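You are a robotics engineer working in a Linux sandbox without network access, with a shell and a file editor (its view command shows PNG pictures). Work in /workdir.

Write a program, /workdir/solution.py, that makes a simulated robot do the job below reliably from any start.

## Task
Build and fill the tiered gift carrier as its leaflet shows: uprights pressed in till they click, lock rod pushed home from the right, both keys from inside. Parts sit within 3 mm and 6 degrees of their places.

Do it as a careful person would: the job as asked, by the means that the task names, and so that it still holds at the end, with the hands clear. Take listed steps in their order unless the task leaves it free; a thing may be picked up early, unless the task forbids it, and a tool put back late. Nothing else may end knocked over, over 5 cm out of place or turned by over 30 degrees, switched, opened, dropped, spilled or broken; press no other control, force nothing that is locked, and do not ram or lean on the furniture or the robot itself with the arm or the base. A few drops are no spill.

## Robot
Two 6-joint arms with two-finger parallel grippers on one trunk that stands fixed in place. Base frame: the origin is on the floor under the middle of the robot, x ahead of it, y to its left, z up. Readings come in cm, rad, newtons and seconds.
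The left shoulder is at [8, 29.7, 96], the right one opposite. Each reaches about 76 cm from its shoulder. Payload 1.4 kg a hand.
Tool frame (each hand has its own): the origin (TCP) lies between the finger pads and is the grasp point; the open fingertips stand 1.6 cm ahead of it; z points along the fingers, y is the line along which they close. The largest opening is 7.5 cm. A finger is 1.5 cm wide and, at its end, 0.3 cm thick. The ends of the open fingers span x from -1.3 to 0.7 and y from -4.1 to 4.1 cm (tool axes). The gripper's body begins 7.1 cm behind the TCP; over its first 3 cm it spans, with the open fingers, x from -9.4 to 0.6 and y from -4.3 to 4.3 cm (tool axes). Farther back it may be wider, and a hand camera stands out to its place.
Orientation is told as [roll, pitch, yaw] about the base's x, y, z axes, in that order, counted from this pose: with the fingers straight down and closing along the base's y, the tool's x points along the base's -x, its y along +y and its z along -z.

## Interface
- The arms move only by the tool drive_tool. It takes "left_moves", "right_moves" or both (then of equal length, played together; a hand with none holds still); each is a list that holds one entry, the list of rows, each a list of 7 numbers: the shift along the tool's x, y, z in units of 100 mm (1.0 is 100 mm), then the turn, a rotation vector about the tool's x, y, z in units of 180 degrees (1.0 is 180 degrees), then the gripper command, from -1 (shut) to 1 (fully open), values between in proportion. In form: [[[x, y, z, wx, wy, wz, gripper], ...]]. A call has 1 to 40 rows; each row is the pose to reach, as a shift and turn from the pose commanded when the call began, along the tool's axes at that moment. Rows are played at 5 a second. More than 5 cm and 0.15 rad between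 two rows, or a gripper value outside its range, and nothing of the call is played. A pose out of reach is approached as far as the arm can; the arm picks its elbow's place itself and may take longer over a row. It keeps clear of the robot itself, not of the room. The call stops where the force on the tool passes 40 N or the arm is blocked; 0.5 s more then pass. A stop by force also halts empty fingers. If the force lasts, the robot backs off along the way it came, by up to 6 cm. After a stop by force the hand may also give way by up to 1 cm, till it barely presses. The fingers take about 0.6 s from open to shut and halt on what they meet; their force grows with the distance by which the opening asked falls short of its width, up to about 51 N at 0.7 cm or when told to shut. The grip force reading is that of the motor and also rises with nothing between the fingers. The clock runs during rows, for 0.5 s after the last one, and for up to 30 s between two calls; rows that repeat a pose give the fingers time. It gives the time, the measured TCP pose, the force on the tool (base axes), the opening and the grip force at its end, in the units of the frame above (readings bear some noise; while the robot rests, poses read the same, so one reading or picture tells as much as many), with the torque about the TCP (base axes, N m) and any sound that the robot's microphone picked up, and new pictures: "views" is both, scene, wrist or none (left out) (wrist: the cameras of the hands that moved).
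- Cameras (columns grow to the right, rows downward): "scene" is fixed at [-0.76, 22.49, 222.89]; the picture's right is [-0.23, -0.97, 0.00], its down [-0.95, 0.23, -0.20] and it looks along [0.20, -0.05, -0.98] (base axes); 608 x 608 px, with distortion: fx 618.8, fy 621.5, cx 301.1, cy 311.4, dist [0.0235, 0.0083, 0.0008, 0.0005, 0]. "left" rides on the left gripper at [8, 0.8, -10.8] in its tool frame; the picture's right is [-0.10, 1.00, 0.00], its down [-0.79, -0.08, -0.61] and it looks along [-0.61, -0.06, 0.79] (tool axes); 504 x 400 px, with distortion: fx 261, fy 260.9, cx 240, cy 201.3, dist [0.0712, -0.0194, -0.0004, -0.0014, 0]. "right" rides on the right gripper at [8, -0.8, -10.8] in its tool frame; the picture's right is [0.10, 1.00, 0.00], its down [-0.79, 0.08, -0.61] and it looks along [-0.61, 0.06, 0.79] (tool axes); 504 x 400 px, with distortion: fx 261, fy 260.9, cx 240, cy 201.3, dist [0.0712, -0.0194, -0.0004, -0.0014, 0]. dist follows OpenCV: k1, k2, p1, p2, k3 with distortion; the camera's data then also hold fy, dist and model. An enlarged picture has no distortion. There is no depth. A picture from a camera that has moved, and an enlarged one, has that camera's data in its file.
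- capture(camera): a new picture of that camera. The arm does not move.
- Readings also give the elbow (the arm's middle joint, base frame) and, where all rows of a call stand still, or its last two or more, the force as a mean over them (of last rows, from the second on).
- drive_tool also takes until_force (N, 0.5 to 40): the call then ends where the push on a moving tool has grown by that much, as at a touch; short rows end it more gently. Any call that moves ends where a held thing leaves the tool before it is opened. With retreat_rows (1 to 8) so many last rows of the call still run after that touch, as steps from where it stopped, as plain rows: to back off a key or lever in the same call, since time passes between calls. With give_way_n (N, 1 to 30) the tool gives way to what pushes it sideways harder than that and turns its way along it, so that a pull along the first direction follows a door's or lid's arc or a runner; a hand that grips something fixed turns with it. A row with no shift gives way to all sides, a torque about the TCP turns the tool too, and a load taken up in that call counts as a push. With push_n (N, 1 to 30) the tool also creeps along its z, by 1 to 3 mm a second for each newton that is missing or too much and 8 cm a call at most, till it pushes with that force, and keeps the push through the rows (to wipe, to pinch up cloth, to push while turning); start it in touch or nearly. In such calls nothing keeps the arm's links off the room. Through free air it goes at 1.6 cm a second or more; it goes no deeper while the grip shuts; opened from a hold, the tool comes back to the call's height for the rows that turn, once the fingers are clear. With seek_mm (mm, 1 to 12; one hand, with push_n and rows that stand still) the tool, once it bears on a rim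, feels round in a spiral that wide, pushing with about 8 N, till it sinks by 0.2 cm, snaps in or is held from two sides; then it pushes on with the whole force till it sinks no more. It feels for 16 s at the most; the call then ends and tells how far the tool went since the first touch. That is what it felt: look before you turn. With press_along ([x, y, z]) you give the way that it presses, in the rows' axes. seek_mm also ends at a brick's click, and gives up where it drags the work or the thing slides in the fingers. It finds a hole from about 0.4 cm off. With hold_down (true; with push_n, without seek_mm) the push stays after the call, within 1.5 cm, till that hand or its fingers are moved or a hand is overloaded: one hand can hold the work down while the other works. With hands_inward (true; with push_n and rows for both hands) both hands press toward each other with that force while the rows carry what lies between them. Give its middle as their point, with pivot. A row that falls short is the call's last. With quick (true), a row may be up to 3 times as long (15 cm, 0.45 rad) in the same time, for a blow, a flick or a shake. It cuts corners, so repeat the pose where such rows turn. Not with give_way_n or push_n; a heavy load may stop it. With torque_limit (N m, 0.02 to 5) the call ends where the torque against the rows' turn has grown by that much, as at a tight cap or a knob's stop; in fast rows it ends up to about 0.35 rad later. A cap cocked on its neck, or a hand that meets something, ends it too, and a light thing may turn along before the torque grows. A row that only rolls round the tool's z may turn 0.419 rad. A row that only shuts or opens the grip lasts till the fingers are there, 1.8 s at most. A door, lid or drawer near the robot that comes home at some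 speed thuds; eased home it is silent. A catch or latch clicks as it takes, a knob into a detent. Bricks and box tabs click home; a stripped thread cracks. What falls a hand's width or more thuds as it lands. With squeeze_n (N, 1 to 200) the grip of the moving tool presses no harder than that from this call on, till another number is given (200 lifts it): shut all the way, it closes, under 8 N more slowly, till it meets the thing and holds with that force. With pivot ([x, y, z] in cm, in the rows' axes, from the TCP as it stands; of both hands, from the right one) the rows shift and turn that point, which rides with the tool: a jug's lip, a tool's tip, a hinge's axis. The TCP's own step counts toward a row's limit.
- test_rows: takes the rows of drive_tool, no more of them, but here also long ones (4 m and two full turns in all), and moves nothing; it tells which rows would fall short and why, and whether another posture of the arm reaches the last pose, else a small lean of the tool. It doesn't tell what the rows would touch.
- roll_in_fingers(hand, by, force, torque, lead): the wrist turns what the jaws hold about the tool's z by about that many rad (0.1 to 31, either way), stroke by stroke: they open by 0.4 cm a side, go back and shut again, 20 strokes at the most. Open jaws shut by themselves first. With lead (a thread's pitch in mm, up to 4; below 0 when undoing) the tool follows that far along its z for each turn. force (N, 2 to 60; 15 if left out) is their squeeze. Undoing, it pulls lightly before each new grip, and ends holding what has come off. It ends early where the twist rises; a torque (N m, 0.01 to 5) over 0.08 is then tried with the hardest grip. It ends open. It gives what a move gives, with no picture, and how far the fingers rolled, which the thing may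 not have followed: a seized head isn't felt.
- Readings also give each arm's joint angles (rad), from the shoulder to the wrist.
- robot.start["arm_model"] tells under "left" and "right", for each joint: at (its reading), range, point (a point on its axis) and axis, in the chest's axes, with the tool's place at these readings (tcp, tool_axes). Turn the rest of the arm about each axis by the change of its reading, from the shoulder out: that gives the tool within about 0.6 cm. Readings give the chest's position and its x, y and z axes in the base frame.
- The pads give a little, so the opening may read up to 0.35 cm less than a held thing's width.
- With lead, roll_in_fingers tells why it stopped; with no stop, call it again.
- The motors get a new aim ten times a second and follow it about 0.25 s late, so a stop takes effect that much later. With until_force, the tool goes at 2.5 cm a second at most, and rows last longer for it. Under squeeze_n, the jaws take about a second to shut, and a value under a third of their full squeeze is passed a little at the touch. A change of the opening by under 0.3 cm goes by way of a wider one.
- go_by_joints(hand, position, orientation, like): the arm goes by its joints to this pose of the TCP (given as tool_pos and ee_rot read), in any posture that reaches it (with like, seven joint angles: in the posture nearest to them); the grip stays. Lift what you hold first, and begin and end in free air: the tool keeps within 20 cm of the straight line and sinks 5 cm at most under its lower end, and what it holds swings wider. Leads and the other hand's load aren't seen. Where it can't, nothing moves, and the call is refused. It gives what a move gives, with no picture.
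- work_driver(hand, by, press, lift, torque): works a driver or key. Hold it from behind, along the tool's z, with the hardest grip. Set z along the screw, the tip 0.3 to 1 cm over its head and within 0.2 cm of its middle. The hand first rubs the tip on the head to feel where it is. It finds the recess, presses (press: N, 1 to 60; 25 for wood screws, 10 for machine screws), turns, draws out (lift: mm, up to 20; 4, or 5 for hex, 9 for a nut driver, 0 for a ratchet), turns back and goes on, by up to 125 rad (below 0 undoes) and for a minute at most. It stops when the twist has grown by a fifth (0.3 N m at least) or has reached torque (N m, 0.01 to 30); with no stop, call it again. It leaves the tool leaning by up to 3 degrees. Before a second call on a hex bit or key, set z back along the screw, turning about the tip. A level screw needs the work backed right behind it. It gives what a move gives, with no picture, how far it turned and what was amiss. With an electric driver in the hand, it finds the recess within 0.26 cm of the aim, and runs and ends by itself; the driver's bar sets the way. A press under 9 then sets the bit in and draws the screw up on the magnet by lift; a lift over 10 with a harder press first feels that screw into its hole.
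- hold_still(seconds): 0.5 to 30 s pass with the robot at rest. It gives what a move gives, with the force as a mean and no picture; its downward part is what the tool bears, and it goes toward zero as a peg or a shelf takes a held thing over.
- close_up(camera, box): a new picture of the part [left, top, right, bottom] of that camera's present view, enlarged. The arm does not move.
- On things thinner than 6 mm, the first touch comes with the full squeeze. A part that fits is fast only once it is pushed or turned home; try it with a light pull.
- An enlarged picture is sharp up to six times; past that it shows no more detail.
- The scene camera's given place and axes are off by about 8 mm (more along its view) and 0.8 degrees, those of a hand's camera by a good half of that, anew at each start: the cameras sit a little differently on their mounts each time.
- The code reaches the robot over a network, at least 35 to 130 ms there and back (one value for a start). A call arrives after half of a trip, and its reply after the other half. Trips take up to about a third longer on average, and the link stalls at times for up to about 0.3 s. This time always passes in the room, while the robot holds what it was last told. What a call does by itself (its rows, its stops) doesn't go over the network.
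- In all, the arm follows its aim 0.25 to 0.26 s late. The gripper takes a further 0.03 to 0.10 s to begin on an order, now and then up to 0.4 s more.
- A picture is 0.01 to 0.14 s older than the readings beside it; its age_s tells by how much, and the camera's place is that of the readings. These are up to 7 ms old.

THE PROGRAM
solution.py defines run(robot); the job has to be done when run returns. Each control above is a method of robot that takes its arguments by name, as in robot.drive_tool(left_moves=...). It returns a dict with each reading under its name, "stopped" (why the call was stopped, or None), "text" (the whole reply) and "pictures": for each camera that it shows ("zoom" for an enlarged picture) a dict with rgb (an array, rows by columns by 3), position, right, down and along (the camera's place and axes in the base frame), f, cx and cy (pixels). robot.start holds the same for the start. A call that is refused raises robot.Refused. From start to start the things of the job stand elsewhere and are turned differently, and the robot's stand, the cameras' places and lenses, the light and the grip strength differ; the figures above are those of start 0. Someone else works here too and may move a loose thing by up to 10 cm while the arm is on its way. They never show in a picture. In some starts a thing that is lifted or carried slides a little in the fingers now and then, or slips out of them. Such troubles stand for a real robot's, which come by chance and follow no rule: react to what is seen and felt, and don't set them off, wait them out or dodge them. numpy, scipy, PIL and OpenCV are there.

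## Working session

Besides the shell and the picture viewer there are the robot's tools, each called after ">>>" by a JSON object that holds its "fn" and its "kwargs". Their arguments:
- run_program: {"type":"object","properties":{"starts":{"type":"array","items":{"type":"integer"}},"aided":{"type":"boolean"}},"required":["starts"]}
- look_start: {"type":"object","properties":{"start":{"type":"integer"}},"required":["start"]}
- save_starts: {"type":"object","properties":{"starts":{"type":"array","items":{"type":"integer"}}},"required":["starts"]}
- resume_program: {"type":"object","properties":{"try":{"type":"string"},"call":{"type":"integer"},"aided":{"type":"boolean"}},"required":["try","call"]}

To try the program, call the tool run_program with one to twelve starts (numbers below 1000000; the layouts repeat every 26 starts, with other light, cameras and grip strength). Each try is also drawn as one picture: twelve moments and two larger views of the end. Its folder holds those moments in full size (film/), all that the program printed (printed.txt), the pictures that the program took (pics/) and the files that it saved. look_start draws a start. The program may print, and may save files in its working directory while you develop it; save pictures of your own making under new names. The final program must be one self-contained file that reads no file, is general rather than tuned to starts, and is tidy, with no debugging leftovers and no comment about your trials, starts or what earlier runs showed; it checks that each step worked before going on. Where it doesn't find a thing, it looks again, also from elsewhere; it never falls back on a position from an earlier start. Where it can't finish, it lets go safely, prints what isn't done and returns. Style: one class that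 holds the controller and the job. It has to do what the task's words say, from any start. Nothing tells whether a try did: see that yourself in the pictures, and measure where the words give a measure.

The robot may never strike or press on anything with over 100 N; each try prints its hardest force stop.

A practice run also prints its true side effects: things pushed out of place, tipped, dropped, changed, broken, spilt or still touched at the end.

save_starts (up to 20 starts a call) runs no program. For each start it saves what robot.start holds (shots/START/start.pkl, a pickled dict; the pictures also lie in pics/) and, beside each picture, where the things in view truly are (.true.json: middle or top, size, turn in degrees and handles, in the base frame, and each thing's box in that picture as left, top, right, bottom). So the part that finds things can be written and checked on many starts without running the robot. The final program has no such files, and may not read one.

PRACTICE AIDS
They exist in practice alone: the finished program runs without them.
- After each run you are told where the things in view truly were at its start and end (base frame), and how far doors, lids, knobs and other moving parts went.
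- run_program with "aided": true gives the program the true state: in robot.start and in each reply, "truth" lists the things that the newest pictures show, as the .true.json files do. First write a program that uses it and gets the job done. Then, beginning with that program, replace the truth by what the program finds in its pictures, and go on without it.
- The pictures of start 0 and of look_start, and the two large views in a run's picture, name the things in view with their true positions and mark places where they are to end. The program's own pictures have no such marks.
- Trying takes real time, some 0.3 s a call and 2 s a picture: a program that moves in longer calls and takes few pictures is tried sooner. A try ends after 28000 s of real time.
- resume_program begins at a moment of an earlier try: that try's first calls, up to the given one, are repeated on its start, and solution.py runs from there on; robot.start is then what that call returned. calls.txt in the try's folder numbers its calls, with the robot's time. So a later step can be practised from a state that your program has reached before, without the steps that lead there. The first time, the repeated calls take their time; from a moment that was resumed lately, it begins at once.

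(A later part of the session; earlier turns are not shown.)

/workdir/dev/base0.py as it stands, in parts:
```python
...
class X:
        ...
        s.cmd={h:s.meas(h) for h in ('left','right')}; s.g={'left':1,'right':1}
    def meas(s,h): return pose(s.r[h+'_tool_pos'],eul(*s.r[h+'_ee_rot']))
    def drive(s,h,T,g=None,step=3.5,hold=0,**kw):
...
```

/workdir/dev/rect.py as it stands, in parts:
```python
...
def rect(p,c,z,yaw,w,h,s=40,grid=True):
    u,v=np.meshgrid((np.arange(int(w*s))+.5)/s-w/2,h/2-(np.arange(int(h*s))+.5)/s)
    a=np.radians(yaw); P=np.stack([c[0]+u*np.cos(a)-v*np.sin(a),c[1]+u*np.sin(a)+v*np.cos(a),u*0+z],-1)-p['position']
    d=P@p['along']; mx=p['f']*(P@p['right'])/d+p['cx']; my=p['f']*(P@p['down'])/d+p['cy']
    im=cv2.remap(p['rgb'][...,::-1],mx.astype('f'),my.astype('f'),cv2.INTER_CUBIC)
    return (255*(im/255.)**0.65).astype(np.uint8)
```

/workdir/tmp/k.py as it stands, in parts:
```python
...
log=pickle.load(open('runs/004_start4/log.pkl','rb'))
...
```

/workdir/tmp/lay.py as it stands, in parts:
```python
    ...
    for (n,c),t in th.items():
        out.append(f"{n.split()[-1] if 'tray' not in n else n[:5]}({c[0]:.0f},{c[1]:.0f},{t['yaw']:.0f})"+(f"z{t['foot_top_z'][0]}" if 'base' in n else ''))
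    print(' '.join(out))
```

View /workdir/tmp/a.png

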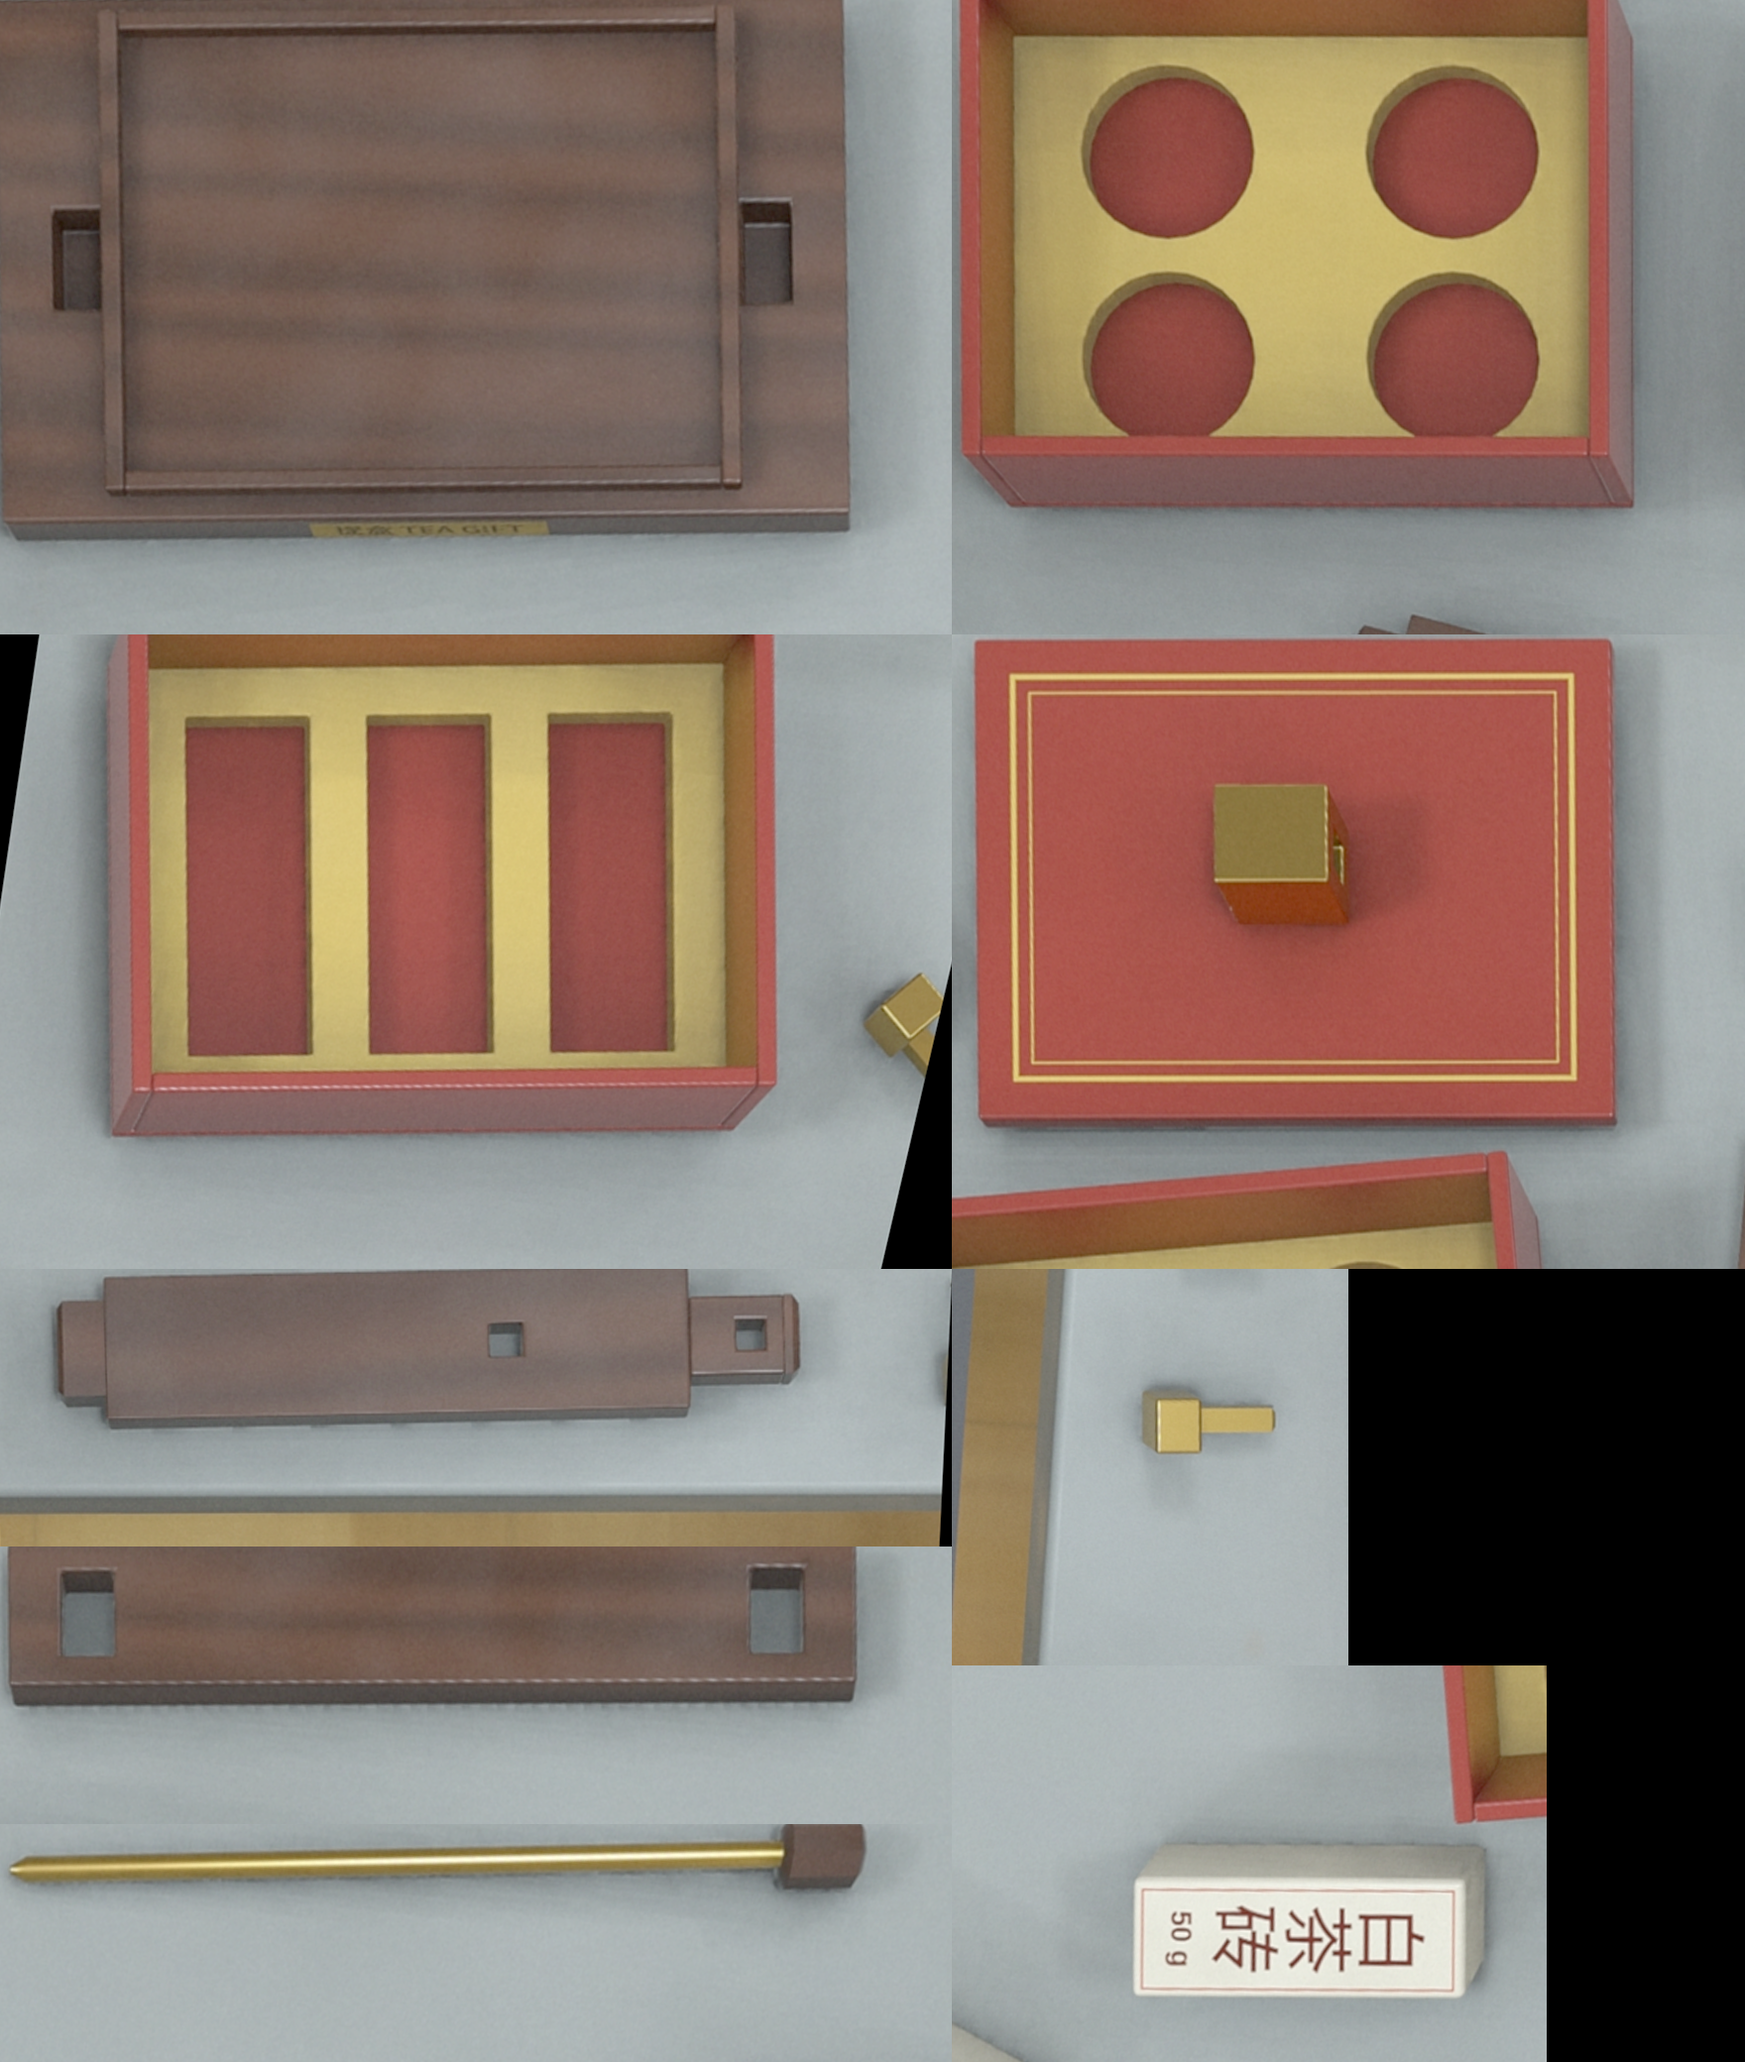

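```bash
cd /workdir; mkdir -p src; cat > src/a_math.py <<'EOF'
import math
from types import SimpleNamespace as Record

import cv2
import numpy as np
from scipy.spatial import ConvexHull
from scipy.spatial.transform import Rotation

X, Y, Z = np.eye(3)
DEG = math.pi / 180


# ---------------------------------------------------------------- poses (4 x 4, cm)

def turn(vector):
    return cv2.Rodrigues(np.asarray(vector, float))[0]


def turn_of(matrix):
    return Rotation.from_matrix(matrix[:3, :3]).as_rotvec()


def pose(position=(0, 0, 0), rotation=None):
    result = np.eye(4)
    result[:3, 3] = position
    if rotation is not None:
        result[:3, :3] = rotation
    return result


def flat(x, y, z, yaw=0.0):
    return pose((x, y, z), turn(Z * yaw))


def yaw_of(frame):
    return math.atan2(frame[1, 0], frame[0, 0])


def inverse(frame):
    return pose(-frame[:3, :3].T @ frame[:3, 3], frame[:3, :3].T)


def apply(frame, points):
    return np.asarray(points, float) @ frame[:3, :3].T + frame[:3, 3]


def shifted(frame, shift):
    return pose(frame[:3, 3] + shift, frame[:3, :3])


def blend(first, second, share):
    swing = turn(share * turn_of(second[:3, :3] @ first[:3, :3].T))
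    return pose(first[:3, 3] + share * (second[:3, 3] - first[:3, 3]), swing @ first[:3, :3])


def apart(first, second):
    """Distance and angle between two poses."""
    return (np.linalg.norm(first[:3, 3] - second[:3, 3]),
            np.linalg.norm(turn_of(first[:3, :3].T @ second[:3, :3])))


def screw(twist):
    """The rigid motion of a twist (velocity at the origin, then turn)."""
    shift, spin = twist[:3], twist[3:]
    once = np.cross(spin, shift)
    return pose(shift + once / 2 + np.cross(spin, once) / 6, turn(spin))


def freedom(frame, shifts, turns):
    """Twists (columns) of one standard deviation along and about the axes of a frame."""
    axes, pivot = frame[:3, :3].T, frame[:3, 3]
    columns = [np.r_[axis * size, 0, 0, 0] for axis, size in zip(axes, np.broadcast_to(shifts, 3)) if size]
    columns += [np.r_[np.cross(pivot, axis), axis] * size * DEG
                for axis, size in zip(axes, np.broadcast_to(turns, 3)) if size]
    return np.array(columns).T


def unit(vector):
    return np.asarray(vector, float) / np.linalg.norm(vector)
EOF
cat > src/b_shapes.py <<'EOF'


# ---------------------------------------------------------------- shapes: convex solids and the edges that a camera sees

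def corners(low, high):
    return np.array([(x, y, z) for x in (low[0], high[0]) for y in (low[1], high[1]) for z in (low[2], high[2])], float)


def planes_of(points):
    """The faces of the convex hull as rows (normal, offset), negative inside."""
    return np.unique(np.round(ConvexHull(points).equations, 5), axis=0)


def box_edges(low, high, leave=()):
    """Edges of a box as (start, end, normal, normal, sharp), without those of the faces to leave."""
    edges = []
    for along in range(3):
        u, v = (along + 1) % 3, (along + 2) % 3
        for side_u in (-1, 1):
            for side_v in (-1, 1):
                first, second = side_u * np.eye(3)[u], side_v * np.eye(3)[v]
                if any(first @ face > 0.5 or second @ face > 0.5 for face in leave):
                    continue
                start = np.where(first + second > 0, high, low).astype(float)
                end = start.copy()
                end[along] = high[along]
                edges.append((start, end, first, second, True))
    return edges


def outline(points, normal):
    """A closed line on a face."""
    return [(a, b, normal, normal, True) for a, b in zip(points, np.roll(points, -1, axis=0))]


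def rectangle(centre, u, v, normal):
    centre = np.asarray(centre, float)
    return outline(np.array([centre - u - v, centre + u - v, centre + u + v, centre - u + v]), normal)


def ring(centre, axis, radius, sides=32):
    u = unit(np.cross(axis, Y))
    angles = np.arange(sides)[:, None] * 2 * math.pi / sides
    return np.asarray(centre, float) + radius * (np.cos(angles) * u + np.sin(angles) * np.cross(axis, u))


def drum_edges(start, end, radius, rims=(True, True), end_radius=None):
    """Rims of a cylinder or cone, and its side lines, which show only where they bound it."""
    start, end = np.asarray(start, float), np.asarray(end, float)
    axis = unit(end - start)
    rays = ring((0, 0, 0), axis, 1.0)
    rings = start + radius * rays, end + (end_radius or radius) * rays
    sides = rays + np.roll(rays, -1, axis=0)
    sides /= np.linalg.norm(sides, axis=1)[:, None]
    edges = [(a, b, n, m, False) for a, b, n, m in zip(*rings, sides, np.roll(sides, 1, axis=0))]
    for points, face, wanted in zip(rings, (-axis, axis), rims):
        if wanted:
            edges += [(a, b, face, n, True) for a, b, n in zip(points, np.roll(points, -1, axis=0), sides)]
    return edges


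def drum(start, end, radius):
    axis = unit(np.subtract(end, start))
    return np.vstack([ring(start, axis, radius, 10), ring(end, axis, radius, 10)])


def make_shape(solids, edges, spacing=0.35):
    """Solids (corner lists) hide things and are kept clear of; edges are cut into sample points."""
    rows = []
    for start, end, first, second, sharp in edges:
        length = np.linalg.norm(end - start)
        count = max(1, round(length / spacing + 0.013))
        rows += [np.r_[start + (end - start) * (k + 0.5) / count, (end - start) / length, first, second, sharp]
                 for k in range(count)]
    rows = np.array(rows).reshape(-1, 13)
    hull = np.vstack(solids)
    middle = (hull.min(0) + hull.max(0)) / 2
    return Record(solids=[planes_of(solid) for solid in solids], hull=hull, middle=middle,
                  radius=np.linalg.norm(hull - middle, axis=1).max(), points=rows[:, :3], tangents=rows[:, 3:6],
                  normals=(rows[:, 6:9], rows[:, 9:12]), sharp=rows[:, 12] > 0)
EOF
cat > src/c_parts.py <<'EOF'


G = dict(slab=1.8, rim=2.4, wall=0.45, mx=8.7, mw=0.65, ml=1.28, foot=0.5, tray=4.5, iz=2.0, fz=1.0, wr=2.175, wx=3.6, wy=2.6,
         sp=4.57, sw=1.56, sl=4.28, siz=2.0, lid0=0.5, lid1=1.0, kx=1.4, ky=1.2, kz=3.4, kh=2.2, khw=0.55, l1=0.87, l2=1.02,
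         ub=1.25, ubw=1.22, ul=14.72, ut=17.55, utw=1.0, rh=10.12, rhw=0.45, keyh=16.28, keyw=0.4,
         bw=0.7, bl=1.08, bx=8.7, khl=1.2, ksl=2.1, ksw=0.325, ks0=0.05, ks1=0.7, rr=0.3, rl=19.4, rhl=1.9, rhr=0.75,
         tr=2.1, th=2.6, fl=4.2, fw=1.5, fh=2.2)


def frame_solids(bottom, top):
    inner_x, inner_y = 8 - G['wall'], 6 - G['wall']
    return [corners((-8, -6, bottom), (8, -inner_y, top)), corners((-8, inner_y, bottom), (8, 6, top)),
            corners((-8, -6, bottom), (-inner_x, 6, top)), corners((inner_x, -6, bottom), (8, 6, top))]


def base_shape():
    low, high = (-10.7, -6.6, 0), (10.7, 6.6, G['slab'])
    edges = box_edges(low, high) + box_edges((-8, -6, G['slab']), (8, 6, G['rim']))
    for level in (G['slab'], G['rim']):
        edges += rectangle((0, 0, level), X * (8 - G['wall']), Y * (6 - G['wall']), Z)
    for side in (-1, 1):
        edges += rectangle((side * G['mx'], 0, G['slab']), X * G['mw'], Y * G['ml'], Z)
    return make_shape([corners(low, high)] + frame_solids(G['slab'], G['rim']), edges)


def tray_shape(hollows, level):
    edges = box_edges((-8, -6, G['foot']), (8, 6, G['tray'])) + hollows
    for height in (level, G['tray']):
        edges += rectangle((0, 0, height), X * (8 - G['wall']), Y * (6 - G['wall']), Z)
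    return make_shape([corners((-7.5, -5.5, 0), (7.5, 5.5, level))] + frame_solids(G['foot'], G['tray']), edges)


def round_tray_shape():
    return tray_shape([edge for x in (-1, 1) for y in (-1, 1)
                       for edge in outline(ring((x * G['wx'], y * G['wy'], G['iz']), Z, G['wr']), Z)], G['iz'])


def slotted_tray_shape():
    return tray_shape([edge for x in (-1, 0, 1)
                       for edge in rectangle((x * G['sp'], 0, G['siz']), X * G['sw'], Y * G['sl'], Z)], G['siz'])


def lid_shape():
    plate = (-8, -6, G['lid0']), (8, 6, G['lid1'])
    knob = (-G['kx'], -G['ky'], G['lid1']), (G['kx'], G['ky'], G['kz'])
    edges = box_edges(*plate) + box_edges(*knob)
    for inset in (G['l1'], G['l2']):
        edges += rectangle((0, 0, G['lid1']), X * (8 - inset), Y * (6 - inset), Z)
    for side in (-1, 1):
        edges += rectangle((side * G['kx'], 0, G['kh']), Y * G['khw'], Z * G['khw'], side * X)
    return make_shape([corners(*plate), corners(*knob)], edges)


def upright_shape():
    """The origin is on the lower shoulder; z runs up its length and x through its holes."""
    body = (-0.6, -1.8, 0), (0.6, 1.8, G['ul'])
    foot = (-0.6, -G['ubw'], 0.15 - G['ub']), (0.6, G['ubw'], 0)
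    head = (-0.6, -G['utw'], G['ul']), (0.6, G['utw'], G['ut'] - 0.25)
    edges = box_edges(*body, leave=(Z, -Z)) + box_edges(*foot, leave=(Z, -Z)) + box_edges(*head, leave=(Z, -Z))
    edges += rectangle((0, 0, -G['ub']), X * 0.45, Y * (G['ubw'] - 0.15), -Z)
    edges += rectangle((0, 0, G['ut']), X * 0.35, Y * (G['utw'] - 0.25), Z)
    for side in (-1, 1):
        for level, half in ((G['rh'], G['rhw']), (G['keyh'], G['keyw'])):
            edges += rectangle((side * 0.6, 0, level), Y * half, Z * half, side * X)
        for level, inner, face in ((0, G['ubw'], -Z), (G['ul'], G['utw'], Z)):
            outer = np.array([0.6, side * 1.8, level])
            edges.append((outer, outer - 1.2 * X, face, side * Y, True))
            edges += [(np.array([x, side * inner, level]), np.array([x, side * 1.8, level]), face, X * x / 0.6, True)
                      for x in (-0.6, 0.6)]
    return make_shape([corners(*body), corners(*foot), corners(*head)], edges, 0.25)


def bar_shape():
    low, high = (-10.7, -1.8, 0), (10.7, 1.8, 1.2)
    edges = box_edges(low, high)
    for side in (-1, 1):
        edges += rectangle((side * G['bx'], 0, 1.2), X * G['bw'], Y * G['bl'], Z)
    return make_shape([corners(low, high)], edges, 0.25)


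def key_shape():
    """The origin is under the head's shoulder; the shank points along x."""
    head = (-G['khl'], -0.7, 0), (0, 0.7, 1.6)
    shank = (0, -G['ksw'], G['ks0']), (G['ksl'], G['ksw'], G['ks1'])
    return make_shape([corners(*head), corners(*shank)], box_edges(*head) + box_edges(*shank, leave=(-X,)), 0.1)


def rod_shape():
    """The origin is on the axis at the head's shoulder; the tip points along -x."""
    neck, tip, top = -X * (G['rl'] - 0.5), -X * G['rl'], X * G['rhl']
    edges = drum_edges(0 * X, neck, G['rr'], (False, False)) + drum_edges(neck, tip, G['rr'], (False, False), 0.08)
    return make_shape([drum(0 * X, neck, G['rr'] - 0.02), drum(0 * X, top, G['rhr'] - 0.02)],
                      edges + drum_edges(0 * X, top, G['rhr']), 0.2)


def tin_shape():
    return make_shape([drum(0 * Z, Z * G['th'], G['tr'] - 0.02)], drum_edges(0 * Z, Z * G['th'], G['tr']))


def finger_shape():
    low, high = (-G['fw'], -G['fl'], 0), (G['fw'], G['fl'], G['fh'])
    return make_shape([corners(low, high)], box_edges(low, high), 0.2)


def all_shapes():
    return dict(base=base_shape(), round=round_tray_shape(), slotted=slotted_tray_shape(), lid=lid_shape(),
                upright=upright_shape(), bar=bar_shape(), key=key_shape(), rod=rod_shape(), tin=tin_shape(),
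                finger=finger_shape())
EOF
cat > src/d_fit.py <<'EOF'


# ---------------------------------------------------------------- fitting shapes to pictures

BINS = 8


def make_view(picture, frame=None):
    """A picture with its camera and its colour gradients."""
    if frame is None:
        axes = np.array([picture['right'], picture['down'], picture['along']], float).T
        frame = pose(picture['position'], Rotation.from_matrix(axes).as_matrix())
    rgb = np.asarray(picture['rgb'])
    tone = cv2.GaussianBlur(np.log(rgb.astype(np.float32) + 25), (0, 0), 0.9)
    return Record(rgb=rgb, frame=frame, f=picture['f'], centre=np.array([picture['cx'], picture['cy']]),
                  size=np.array(rgb.shape[1::-1]), maps={},
                  slopes=[cv2.Sobel(tone, cv2.CV_32F, dx, 1 - dx, scale=1 / 8) for dx in (1, 0)])


def project(view, points):
    local = apply(inverse(view.frame), points)
    return view.f * local[..., :2] / np.maximum(local[..., 2:], 0.5) + view.centre, local[..., 2]


def pixel_motion(view, points, motions):
    """How the points' pixels move (n, 2, k) for their motions in space (n, 3, k)."""
    local = apply(inverse(view.frame), points)
    motions = view.frame[:3, :3].T @ motions
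    return view.f / local[:, 2, None, None] * (motions[:, :2] - (local[:, :2] / local[:, 2:])[..., None] * motions[:, 2:])


def point_motion(points, twists):
    return twists[None, :3] + np.cross(twists[3:].T[None], points[:, None]).transpose(0, 2, 1)


def hidden(eye, points, bodies):
    """Which points lie behind one of the bodies (shape, pose), seen from the eye."""
    result = np.zeros(len(points), bool)
    for shape, frame in bodies:
        back = inverse(frame)
        start = apply(back, eye)
        rays = apply(back, points) - start
        reach = np.clip(rays @ (shape.middle - start) / (rays * rays).sum(1), 0, 1)
        near = np.flatnonzero(np.linalg.norm(start + reach[:, None] * rays - shape.middle, axis=1) < shape.radius)
        for planes in shape.solids if len(near) else ():
            rates = rays[near] @ planes[:, :3].T + 1e-9
            cuts = -(planes[:, :3] @ start + planes[:, 3] + 0.02) / rates
            enters, leaves = np.where(rates < 0, cuts, 0).max(1), np.where(rates > 0, cuts, 1).min(1)
            result[near] |= np.maximum(enters, 0) < np.minimum(leaves, 1)
    return result


def visible_edges(view, bodies, others, margin=3):
    """Sample points of the bodies' edges that the view shows: place, normal in the picture, body, sample."""
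    eye, found = view.frame[:3, 3], []
    for number, (shape, frame) in enumerate(bodies):
        sight = apply(inverse(frame), eye) - shape.points
        sight /= np.linalg.norm(sight, axis=1)[:, None]
        first, second = ((normal * sight).sum(1) for normal in shape.normals)
        shown = np.where(shape.sharp, np.maximum(first, second) > 0.12, first * second < 0)
        shown &= np.abs((shape.tangents * sight).sum(1)) < 0.96
        index = np.flatnonzero(shown)
        found.append(np.c_[apply(frame, shape.points[index]), shape.tangents[index] @ frame[:3, :3].T,
                           np.full(len(index), number), index])
    found = np.vstack(found)
    pixels, depth = project(view, found[:, :3])
    found = found[(depth > 3) & (pixels > margin).all(1) & (pixels < view.size - 1 - margin).all(1)]
    found = found[~hidden(eye, found[:, :3], list(bodies) + list(others))]
    along = pixel_motion(view, found[:, :3], found[:, 3:6, None])[..., 0]
    along /= np.linalg.norm(along, axis=1)[:, None]
    return found[:, :3], along[:, ::-1] * (-1, 1), found[:, 6].astype(int), found[:, 7].astype(int)


def edge_maps(view, blur):
    """Per direction, how much edge lies within about `blur` pixels of each place."""
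    if 'sharp' not in view.maps:
        gx, gy = view.slopes
        xx, xy, yy = (cv2.GaussianBlur(cv2.transform(a * b, np.ones((1, 3), np.float32)), (0, 0), 0.8)
                      for a, b in ((gx, gx), (gx, gy), (gy, gy)))
        view.maps['sharp'] = []
        for angle in np.arange(BINS) * math.pi / BINS:
            c, s = math.cos(angle), math.sin(angle)
            across = np.sqrt(np.maximum(c * c * xx + 2 * c * s * xy + s * s * yy, 0))
            along = np.sqrt(np.maximum(xx + yy - across * across, 0))
            excess = np.maximum(across - 2 * along, 0) ** 2
            view.maps['sharp'].append(excess / (excess + 0.04 ** 2))
    if blur not in view.maps:
        step = max(1, blur // 2)
        maps = []
        for sharp in view.maps['sharp']:
            small = cv2.resize(sharp, None, fx=1 / step, fy=1 / step, interpolation=cv2.INTER_AREA)
            ridge = cv2.GaussianBlur(small, (0, 0), blur / step) - 0.7 * cv2.GaussianBlur(small, (0, 0), (2 * blur + 3) / step)
            maps.append(np.pad(ridge * math.hypot(1, blur / 1.5), 1))
        view.maps[blur] = np.array(maps), step
    return view.maps[blur]


def edge_steps(view, points, normals, reach):
    """For each point, the distance along its normal to the likeliest edge, and that edge's strength."""
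    pixels = project(view, points)[0]
    offsets = np.arange(-math.ceil(2 * reach) - 1, math.ceil(2 * reach) + 1.1, 0.5)
    sums = 0
    for side in (-2, 0, 2):
        spots = (pixels[:, None] + offsets[:, None] * normals[:, None] + side * normals[:, None, ::-1] * (1, -1))
        spots = spots.astype(np.float32)
        sums = sums + sum(cv2.remap(slope, spots, None, cv2.INTER_CUBIC) * normals[:, k, None, None]
                          for k, slope in enumerate(view.slopes))
    strength = np.linalg.norm(sums, axis=2) / 3
    before, here, after = strength[:, :-2], strength[:, 1:-1], strength[:, 2:]
    worth = ((here > before) & (here >= after)) * here / (here + 0.1) * np.exp(-0.5 * (offsets[1:-1] / reach) ** 2)
    rows, best = np.arange(len(points)), worth.argmax(1)
    before, here, after = before[rows, best], here[rows, best], after[rows, best]
    steps = offsets[1:-1][best] + 0.25 * (after - before) / np.maximum(2 * here - before - after, 1e-9)
    return steps, here ** 2 / (here ** 2 + 0.025 ** 2) * (worth.max(1) > 0)


def moved_bodies(bodies, motion):
    return [(shape, motion @ frame) for shape, frame in bodies]


def search(views, bodies, twists, others, random):
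    """Likely values of the freedoms, best first, from a swarm that settles on ever sharper edge maps."""
    count, seen = twists.shape[1], []
    for view in views:
        points, normals = visible_edges(view, bodies, others, -20)[:2]
        keep = random.permutation(len(points))[:max(120, 300 // len(views))]
        if len(keep):
            bins = np.round(np.arctan2(normals[keep, 1], normals[keep, 0]) / math.pi * BINS).astype(np.int32) % BINS
            seen.append((view, project(view, points[keep])[0].astype(np.float32), bins,
                         pixel_motion(view, points[keep], point_motion(points[keep], twists)).astype(np.float32)))
    if not seen:
        return []
    rates = np.vstack([entry[3] for entry in seen]).reshape(-1, count).astype(float)
    gains, axes = np.linalg.eigh(2 * rates.T @ rates / len(rates))
    gains = np.sqrt(np.maximum(gains, 1e-9))
    if gains.max() < 1:
        return []

    def scores(swarm, blur):
        total = 0
        for view, pixels, bins, rate in seen:
            maps, step = edge_maps(view, blur)
            columns, rows = (np.clip((pixels[:, k] + 0.5 + swarm.astype(np.float32) @ rate[:, k].T) / step + 1,
                                     0, maps.shape[2 - k] - 1).astype(np.int32) for k in (0, 1))
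            total = total + maps.ravel()[(bins * maps.shape[1] + rows) * maps.shape[2] + columns].sum(1)
        return total / (len(rates) / 2) - 0.003 * (swarm ** 2).sum(1)

    def leaders(swarm, blur, number, gap):
        order = swarm[np.argsort(-scores(swarm, blur))[:600]]
        places, free, chosen = order @ axes * gains, np.ones(len(order), bool), []
        while free.any() and len(chosen) < number:
            chosen.append(free.argmax())
            free &= np.linalg.norm(places - places[chosen[-1]], axis=1) > gap
        return order[chosen]

    blurs = [blur for blur in (16, 8, 4, 2) if blur <= max(2, gains.max() / 3)] + [1]
    swarm = random.normal(size=(5000, count)) * 1.2
    for blur in blurs:
        for spread in (1.2, 0.6):
            best = leaders(swarm, blur, 40, 0.7 * blur)
            noise = random.normal(size=(1500, count)) * np.minimum(spread * blur / gains, 0.6) / math.sqrt(count / 3)
            swarm = np.vstack([best, best[random.integers(len(best), size=1500) * random.integers(1, 3, 1500) // 2]
                               + noise @ axes.T])
    return list(leaders(swarm, 1, 3, 3.0))


def settle(views, bodies, twists, others, values):
    """Draw the bodies' edges onto those of the pictures, starting from these values of the freedoms."""
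    values, count = values.copy(), twists.shape[1]
    for reach in (3.0, 2.0, 1.5, 1.5):
        rows, steps, trust, owners = [], [], [], []
        for view in views:
            points, normals, owner, _ = visible_edges(view, moved_bodies(bodies, screw(twists @ values)), others)
            if len(points):
                rows.append((pixel_motion(view, points, point_motion(points, twists)) * normals[..., None]).sum(1))
                step, strength = edge_steps(view, points, normals, reach)
                steps.append(step), trust.append(strength), owners.append(owner)
        if sum(map(len, rows)) < 8:
            return None
        rows, steps, trust, owners = (np.concatenate(column) for column in (rows, steps, trust, owners))
        change = np.zeros(count)
        for _ in range(4):
            weights = trust / (1 + ((steps - rows @ change) / (0.6 * reach)) ** 2) ** 2
            scaled = weights / (1 + len(rows) / 60)
            information = rows.T @ (rows * scaled[:, None]) + np.eye(count)
            change = np.linalg.solve(information, rows.T @ (scaled * steps) - values)
        values += change
    support = trust * (np.abs(steps - rows @ change) < 1.5)
    return Record(values=values, motion=screw(twists @ values), spread=np.linalg.inv(information), count=len(rows),
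                  match=support.mean(), merit=support.sum() / (len(rows) + 10) - 0.003 * values @ values,
                  matches=[support[owners == k].sum() / max(8, (owners == k).sum()) for k in range(len(bodies))])


def fit(views, bodies, twists, others=()):
    """The joint motion of the bodies, within the freedoms, that lays their edges best on the views; or None."""
    starts = search(views, bodies, twists, others, np.random.default_rng(0)) + [np.zeros(twists.shape[1])]
    results = [settle(views, bodies, twists, others, values) for values in starts]
    return max((result for result in results if result), key=lambda result: result.merit, default=None)
EOF
cat > dev/lib.py <<'EOF'
import glob,pickle,time,os
for _f in sorted(glob.glob('/workdir/src/[a-e]_*.py')): exec(compile(open(_f).read(),_f,'exec'))
np.set_printoptions(precision=3,suppress=True,linewidth=170)
def load(pat): return pickle.load(open(sorted(glob.glob(pat))[0],'rb'))
def draw(view,bodies,others=(),col=(0,255,0),im=None,s=1,res=True):
    if im is None:
        im=(255*(view.rgb[...,::-1]/255.)**0.7).astype(np.uint8)
        im=cv2.resize(im,None,fx=s,fy=s,interpolation=cv2.INTER_CUBIC) if s!=1 else im.copy()
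    P,n,_,_=visible_edges(view,bodies,others)
    if len(P)==0: return im
    st,tr=edge_steps(view,P,n,1.5)
    for u,a,b in zip(project(view,P)[0],st,tr):
        c=col if (not res or (abs(a)<1.5 and b>0.5)) else (0,0,255)
        cv2.circle(im,tuple(np.round(((u+0.5)*s-0.5)*16).astype(int)),12,c,-1,cv2.LINE_AA,4)
    return im
def mont(ims,cols,out='/workdir/tmp/a.png',scale=1):
    H=max(i.shape[0] for i in ims); W=max(i.shape[1] for i in ims)
    rows=(len(ims)+cols-1)//cols; M=np.zeros((rows*H,cols*W,3),np.uint8)
    for k,i in enumerate(ims): M[k//cols*H:k//cols*H+i.shape[0],k%cols*W:k%cols*W+i.shape[1]]=i
    if scale!=1: M=cv2.resize(M,None,fx=scale,fy=scale,interpolation=cv2.INTER_AREA)
    cv2.imwrite(out,M)
LYING=turn(Y*math.pi/2)
def from_truth(t):
    x,y,z=t['centre']; a=t['yaw']*DEG; n=t['name']; z0=t['foot_top_z'][0]
    k={'carrier base':'base','round-welled tray':'round','slotted tray':'slotted','little tea tin':'tin','wrapped tea finger':'finger','carrier lid':'lid','lock rod':'rod','carrier handle bar':'bar','brass handle key':'key','carrier upright':'upright'}.get(n)
    if k is None: return None
    F=flat(x,y,z0,a)
    if k=='rod': F=flat(x,y,z,a)@pose((0,0,0),turn(-Y*1.35*DEG))@pose((8.75,0,0))
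    if k=='key': F=F@pose((-0.45,0,0))
    if k=='upright': F=flat(x,y,z,a)@pose((0,0,0),LYING)@pose((0,0,-8.15))
    return k,F
def tool_pose(r,h): return pose(r[h+'_tool_pos'],Rotation.from_euler('xyz',r[h+'_ee_rot']).as_matrix()@np.diag([-1.,1,-1]))
EOF
cat > tmp/t1.py <<'EOF'
exec(open('dev/lib.py').read())
S=all_shapes(); D='runs/005_start4/'
d=load(D+'s00*.pkl'); things=[from_truth(t) for t in d['truth']]; things=[t for t in things if t]
v=make_view(d['pic']); B=[(S[k],F) for k,F in things]
t=time.time(); r=fit([v],B,freedom(v.frame,1,1)); print(time.time()-t,r.values,r.match,np.round(r.matches,2),[k for k,F in things])
C=inverse(r.motion)@v.frame
ims=[];out=[]
views=[]
for f in sorted(glob.glob(D+'s*_sc_*.pkl')):
    views.append(make_view(load(f)['pic'],C))
for k,F in things:
    t=time.time()
    r=fit(views+[make_view(d['pic'],C)],[(S[k],F)],freedom(pose(F[:3,3]),(.3,.3,0),(0,0,0 if k=='tin' else 2)),[(S[a],b) for a,b in things if b is not F])
    print(k,'%.2f'%(time.time()-t),r.values,'%.2f'%r.match); out.append((k,r.motion@F))
pickle.dump((C,out),open('tmp/scene4.pkl','wb'))
mont([draw(v,[(S[k],F) for k,F in out]) for v in views[:4]+views[5:10:2]+views[10:]],3)
EOF
python3 tmp/t1.py
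```

```text
0.4734992980957031 [-0.25  -0.134  0.916  0.673 -0.484 -0.078] 0.8792507261614086 [0.85 0.89 0.89 0.79 0.93 0.93 0.7  0.   0.7  0.97 0.79 0.98 0.95 0.93 0.75 0.92] ['base', 'round', 'slotted', 'tin', 'tin', 'tin', 'finger', 'finger', 'finger', 'lid', 'rod', 'bar', 'key', 'key', 'upright', 'upright']
base 1.61 [-0.03  -0.302  0.255] 0.83
round 0.93 [-0.14  -0.224 -0.086] 0.82
slotted 1.06 [-0.126 -0.103  0.16 ] 0.81
tin 0.26 [0.296 0.222] 0.91
tin 0.43 [0.072 0.06 ] 0.76
tin 0.32 [-0.301 -0.149] 0.75
finger 0.54 [ 0.05  -0.158 -0.26 ] 0.73
finger 0.23 [ 0.029 -0.745  0.025] 0.92
finger 0.20 [-0.022 -0.394  0.104] 0.81
lid 0.33 [ 0.387 -0.079 -0.005] 0.91
rod 0.52 [ 0.575 -0.003  0.207] 0.90
bar 0.57 [-0.034 -0.286  0.075] 0.98
key 0.35 [-0.24  -0.409 -0.006] 0.88
key 0.31 [ 0.078 -0.446 -0.226] 0.75
upright 0.61 [-1.031  0.177  0.917] 0.94
upright 0.27 [-0.608 -0.185  0.518] 0.88
```

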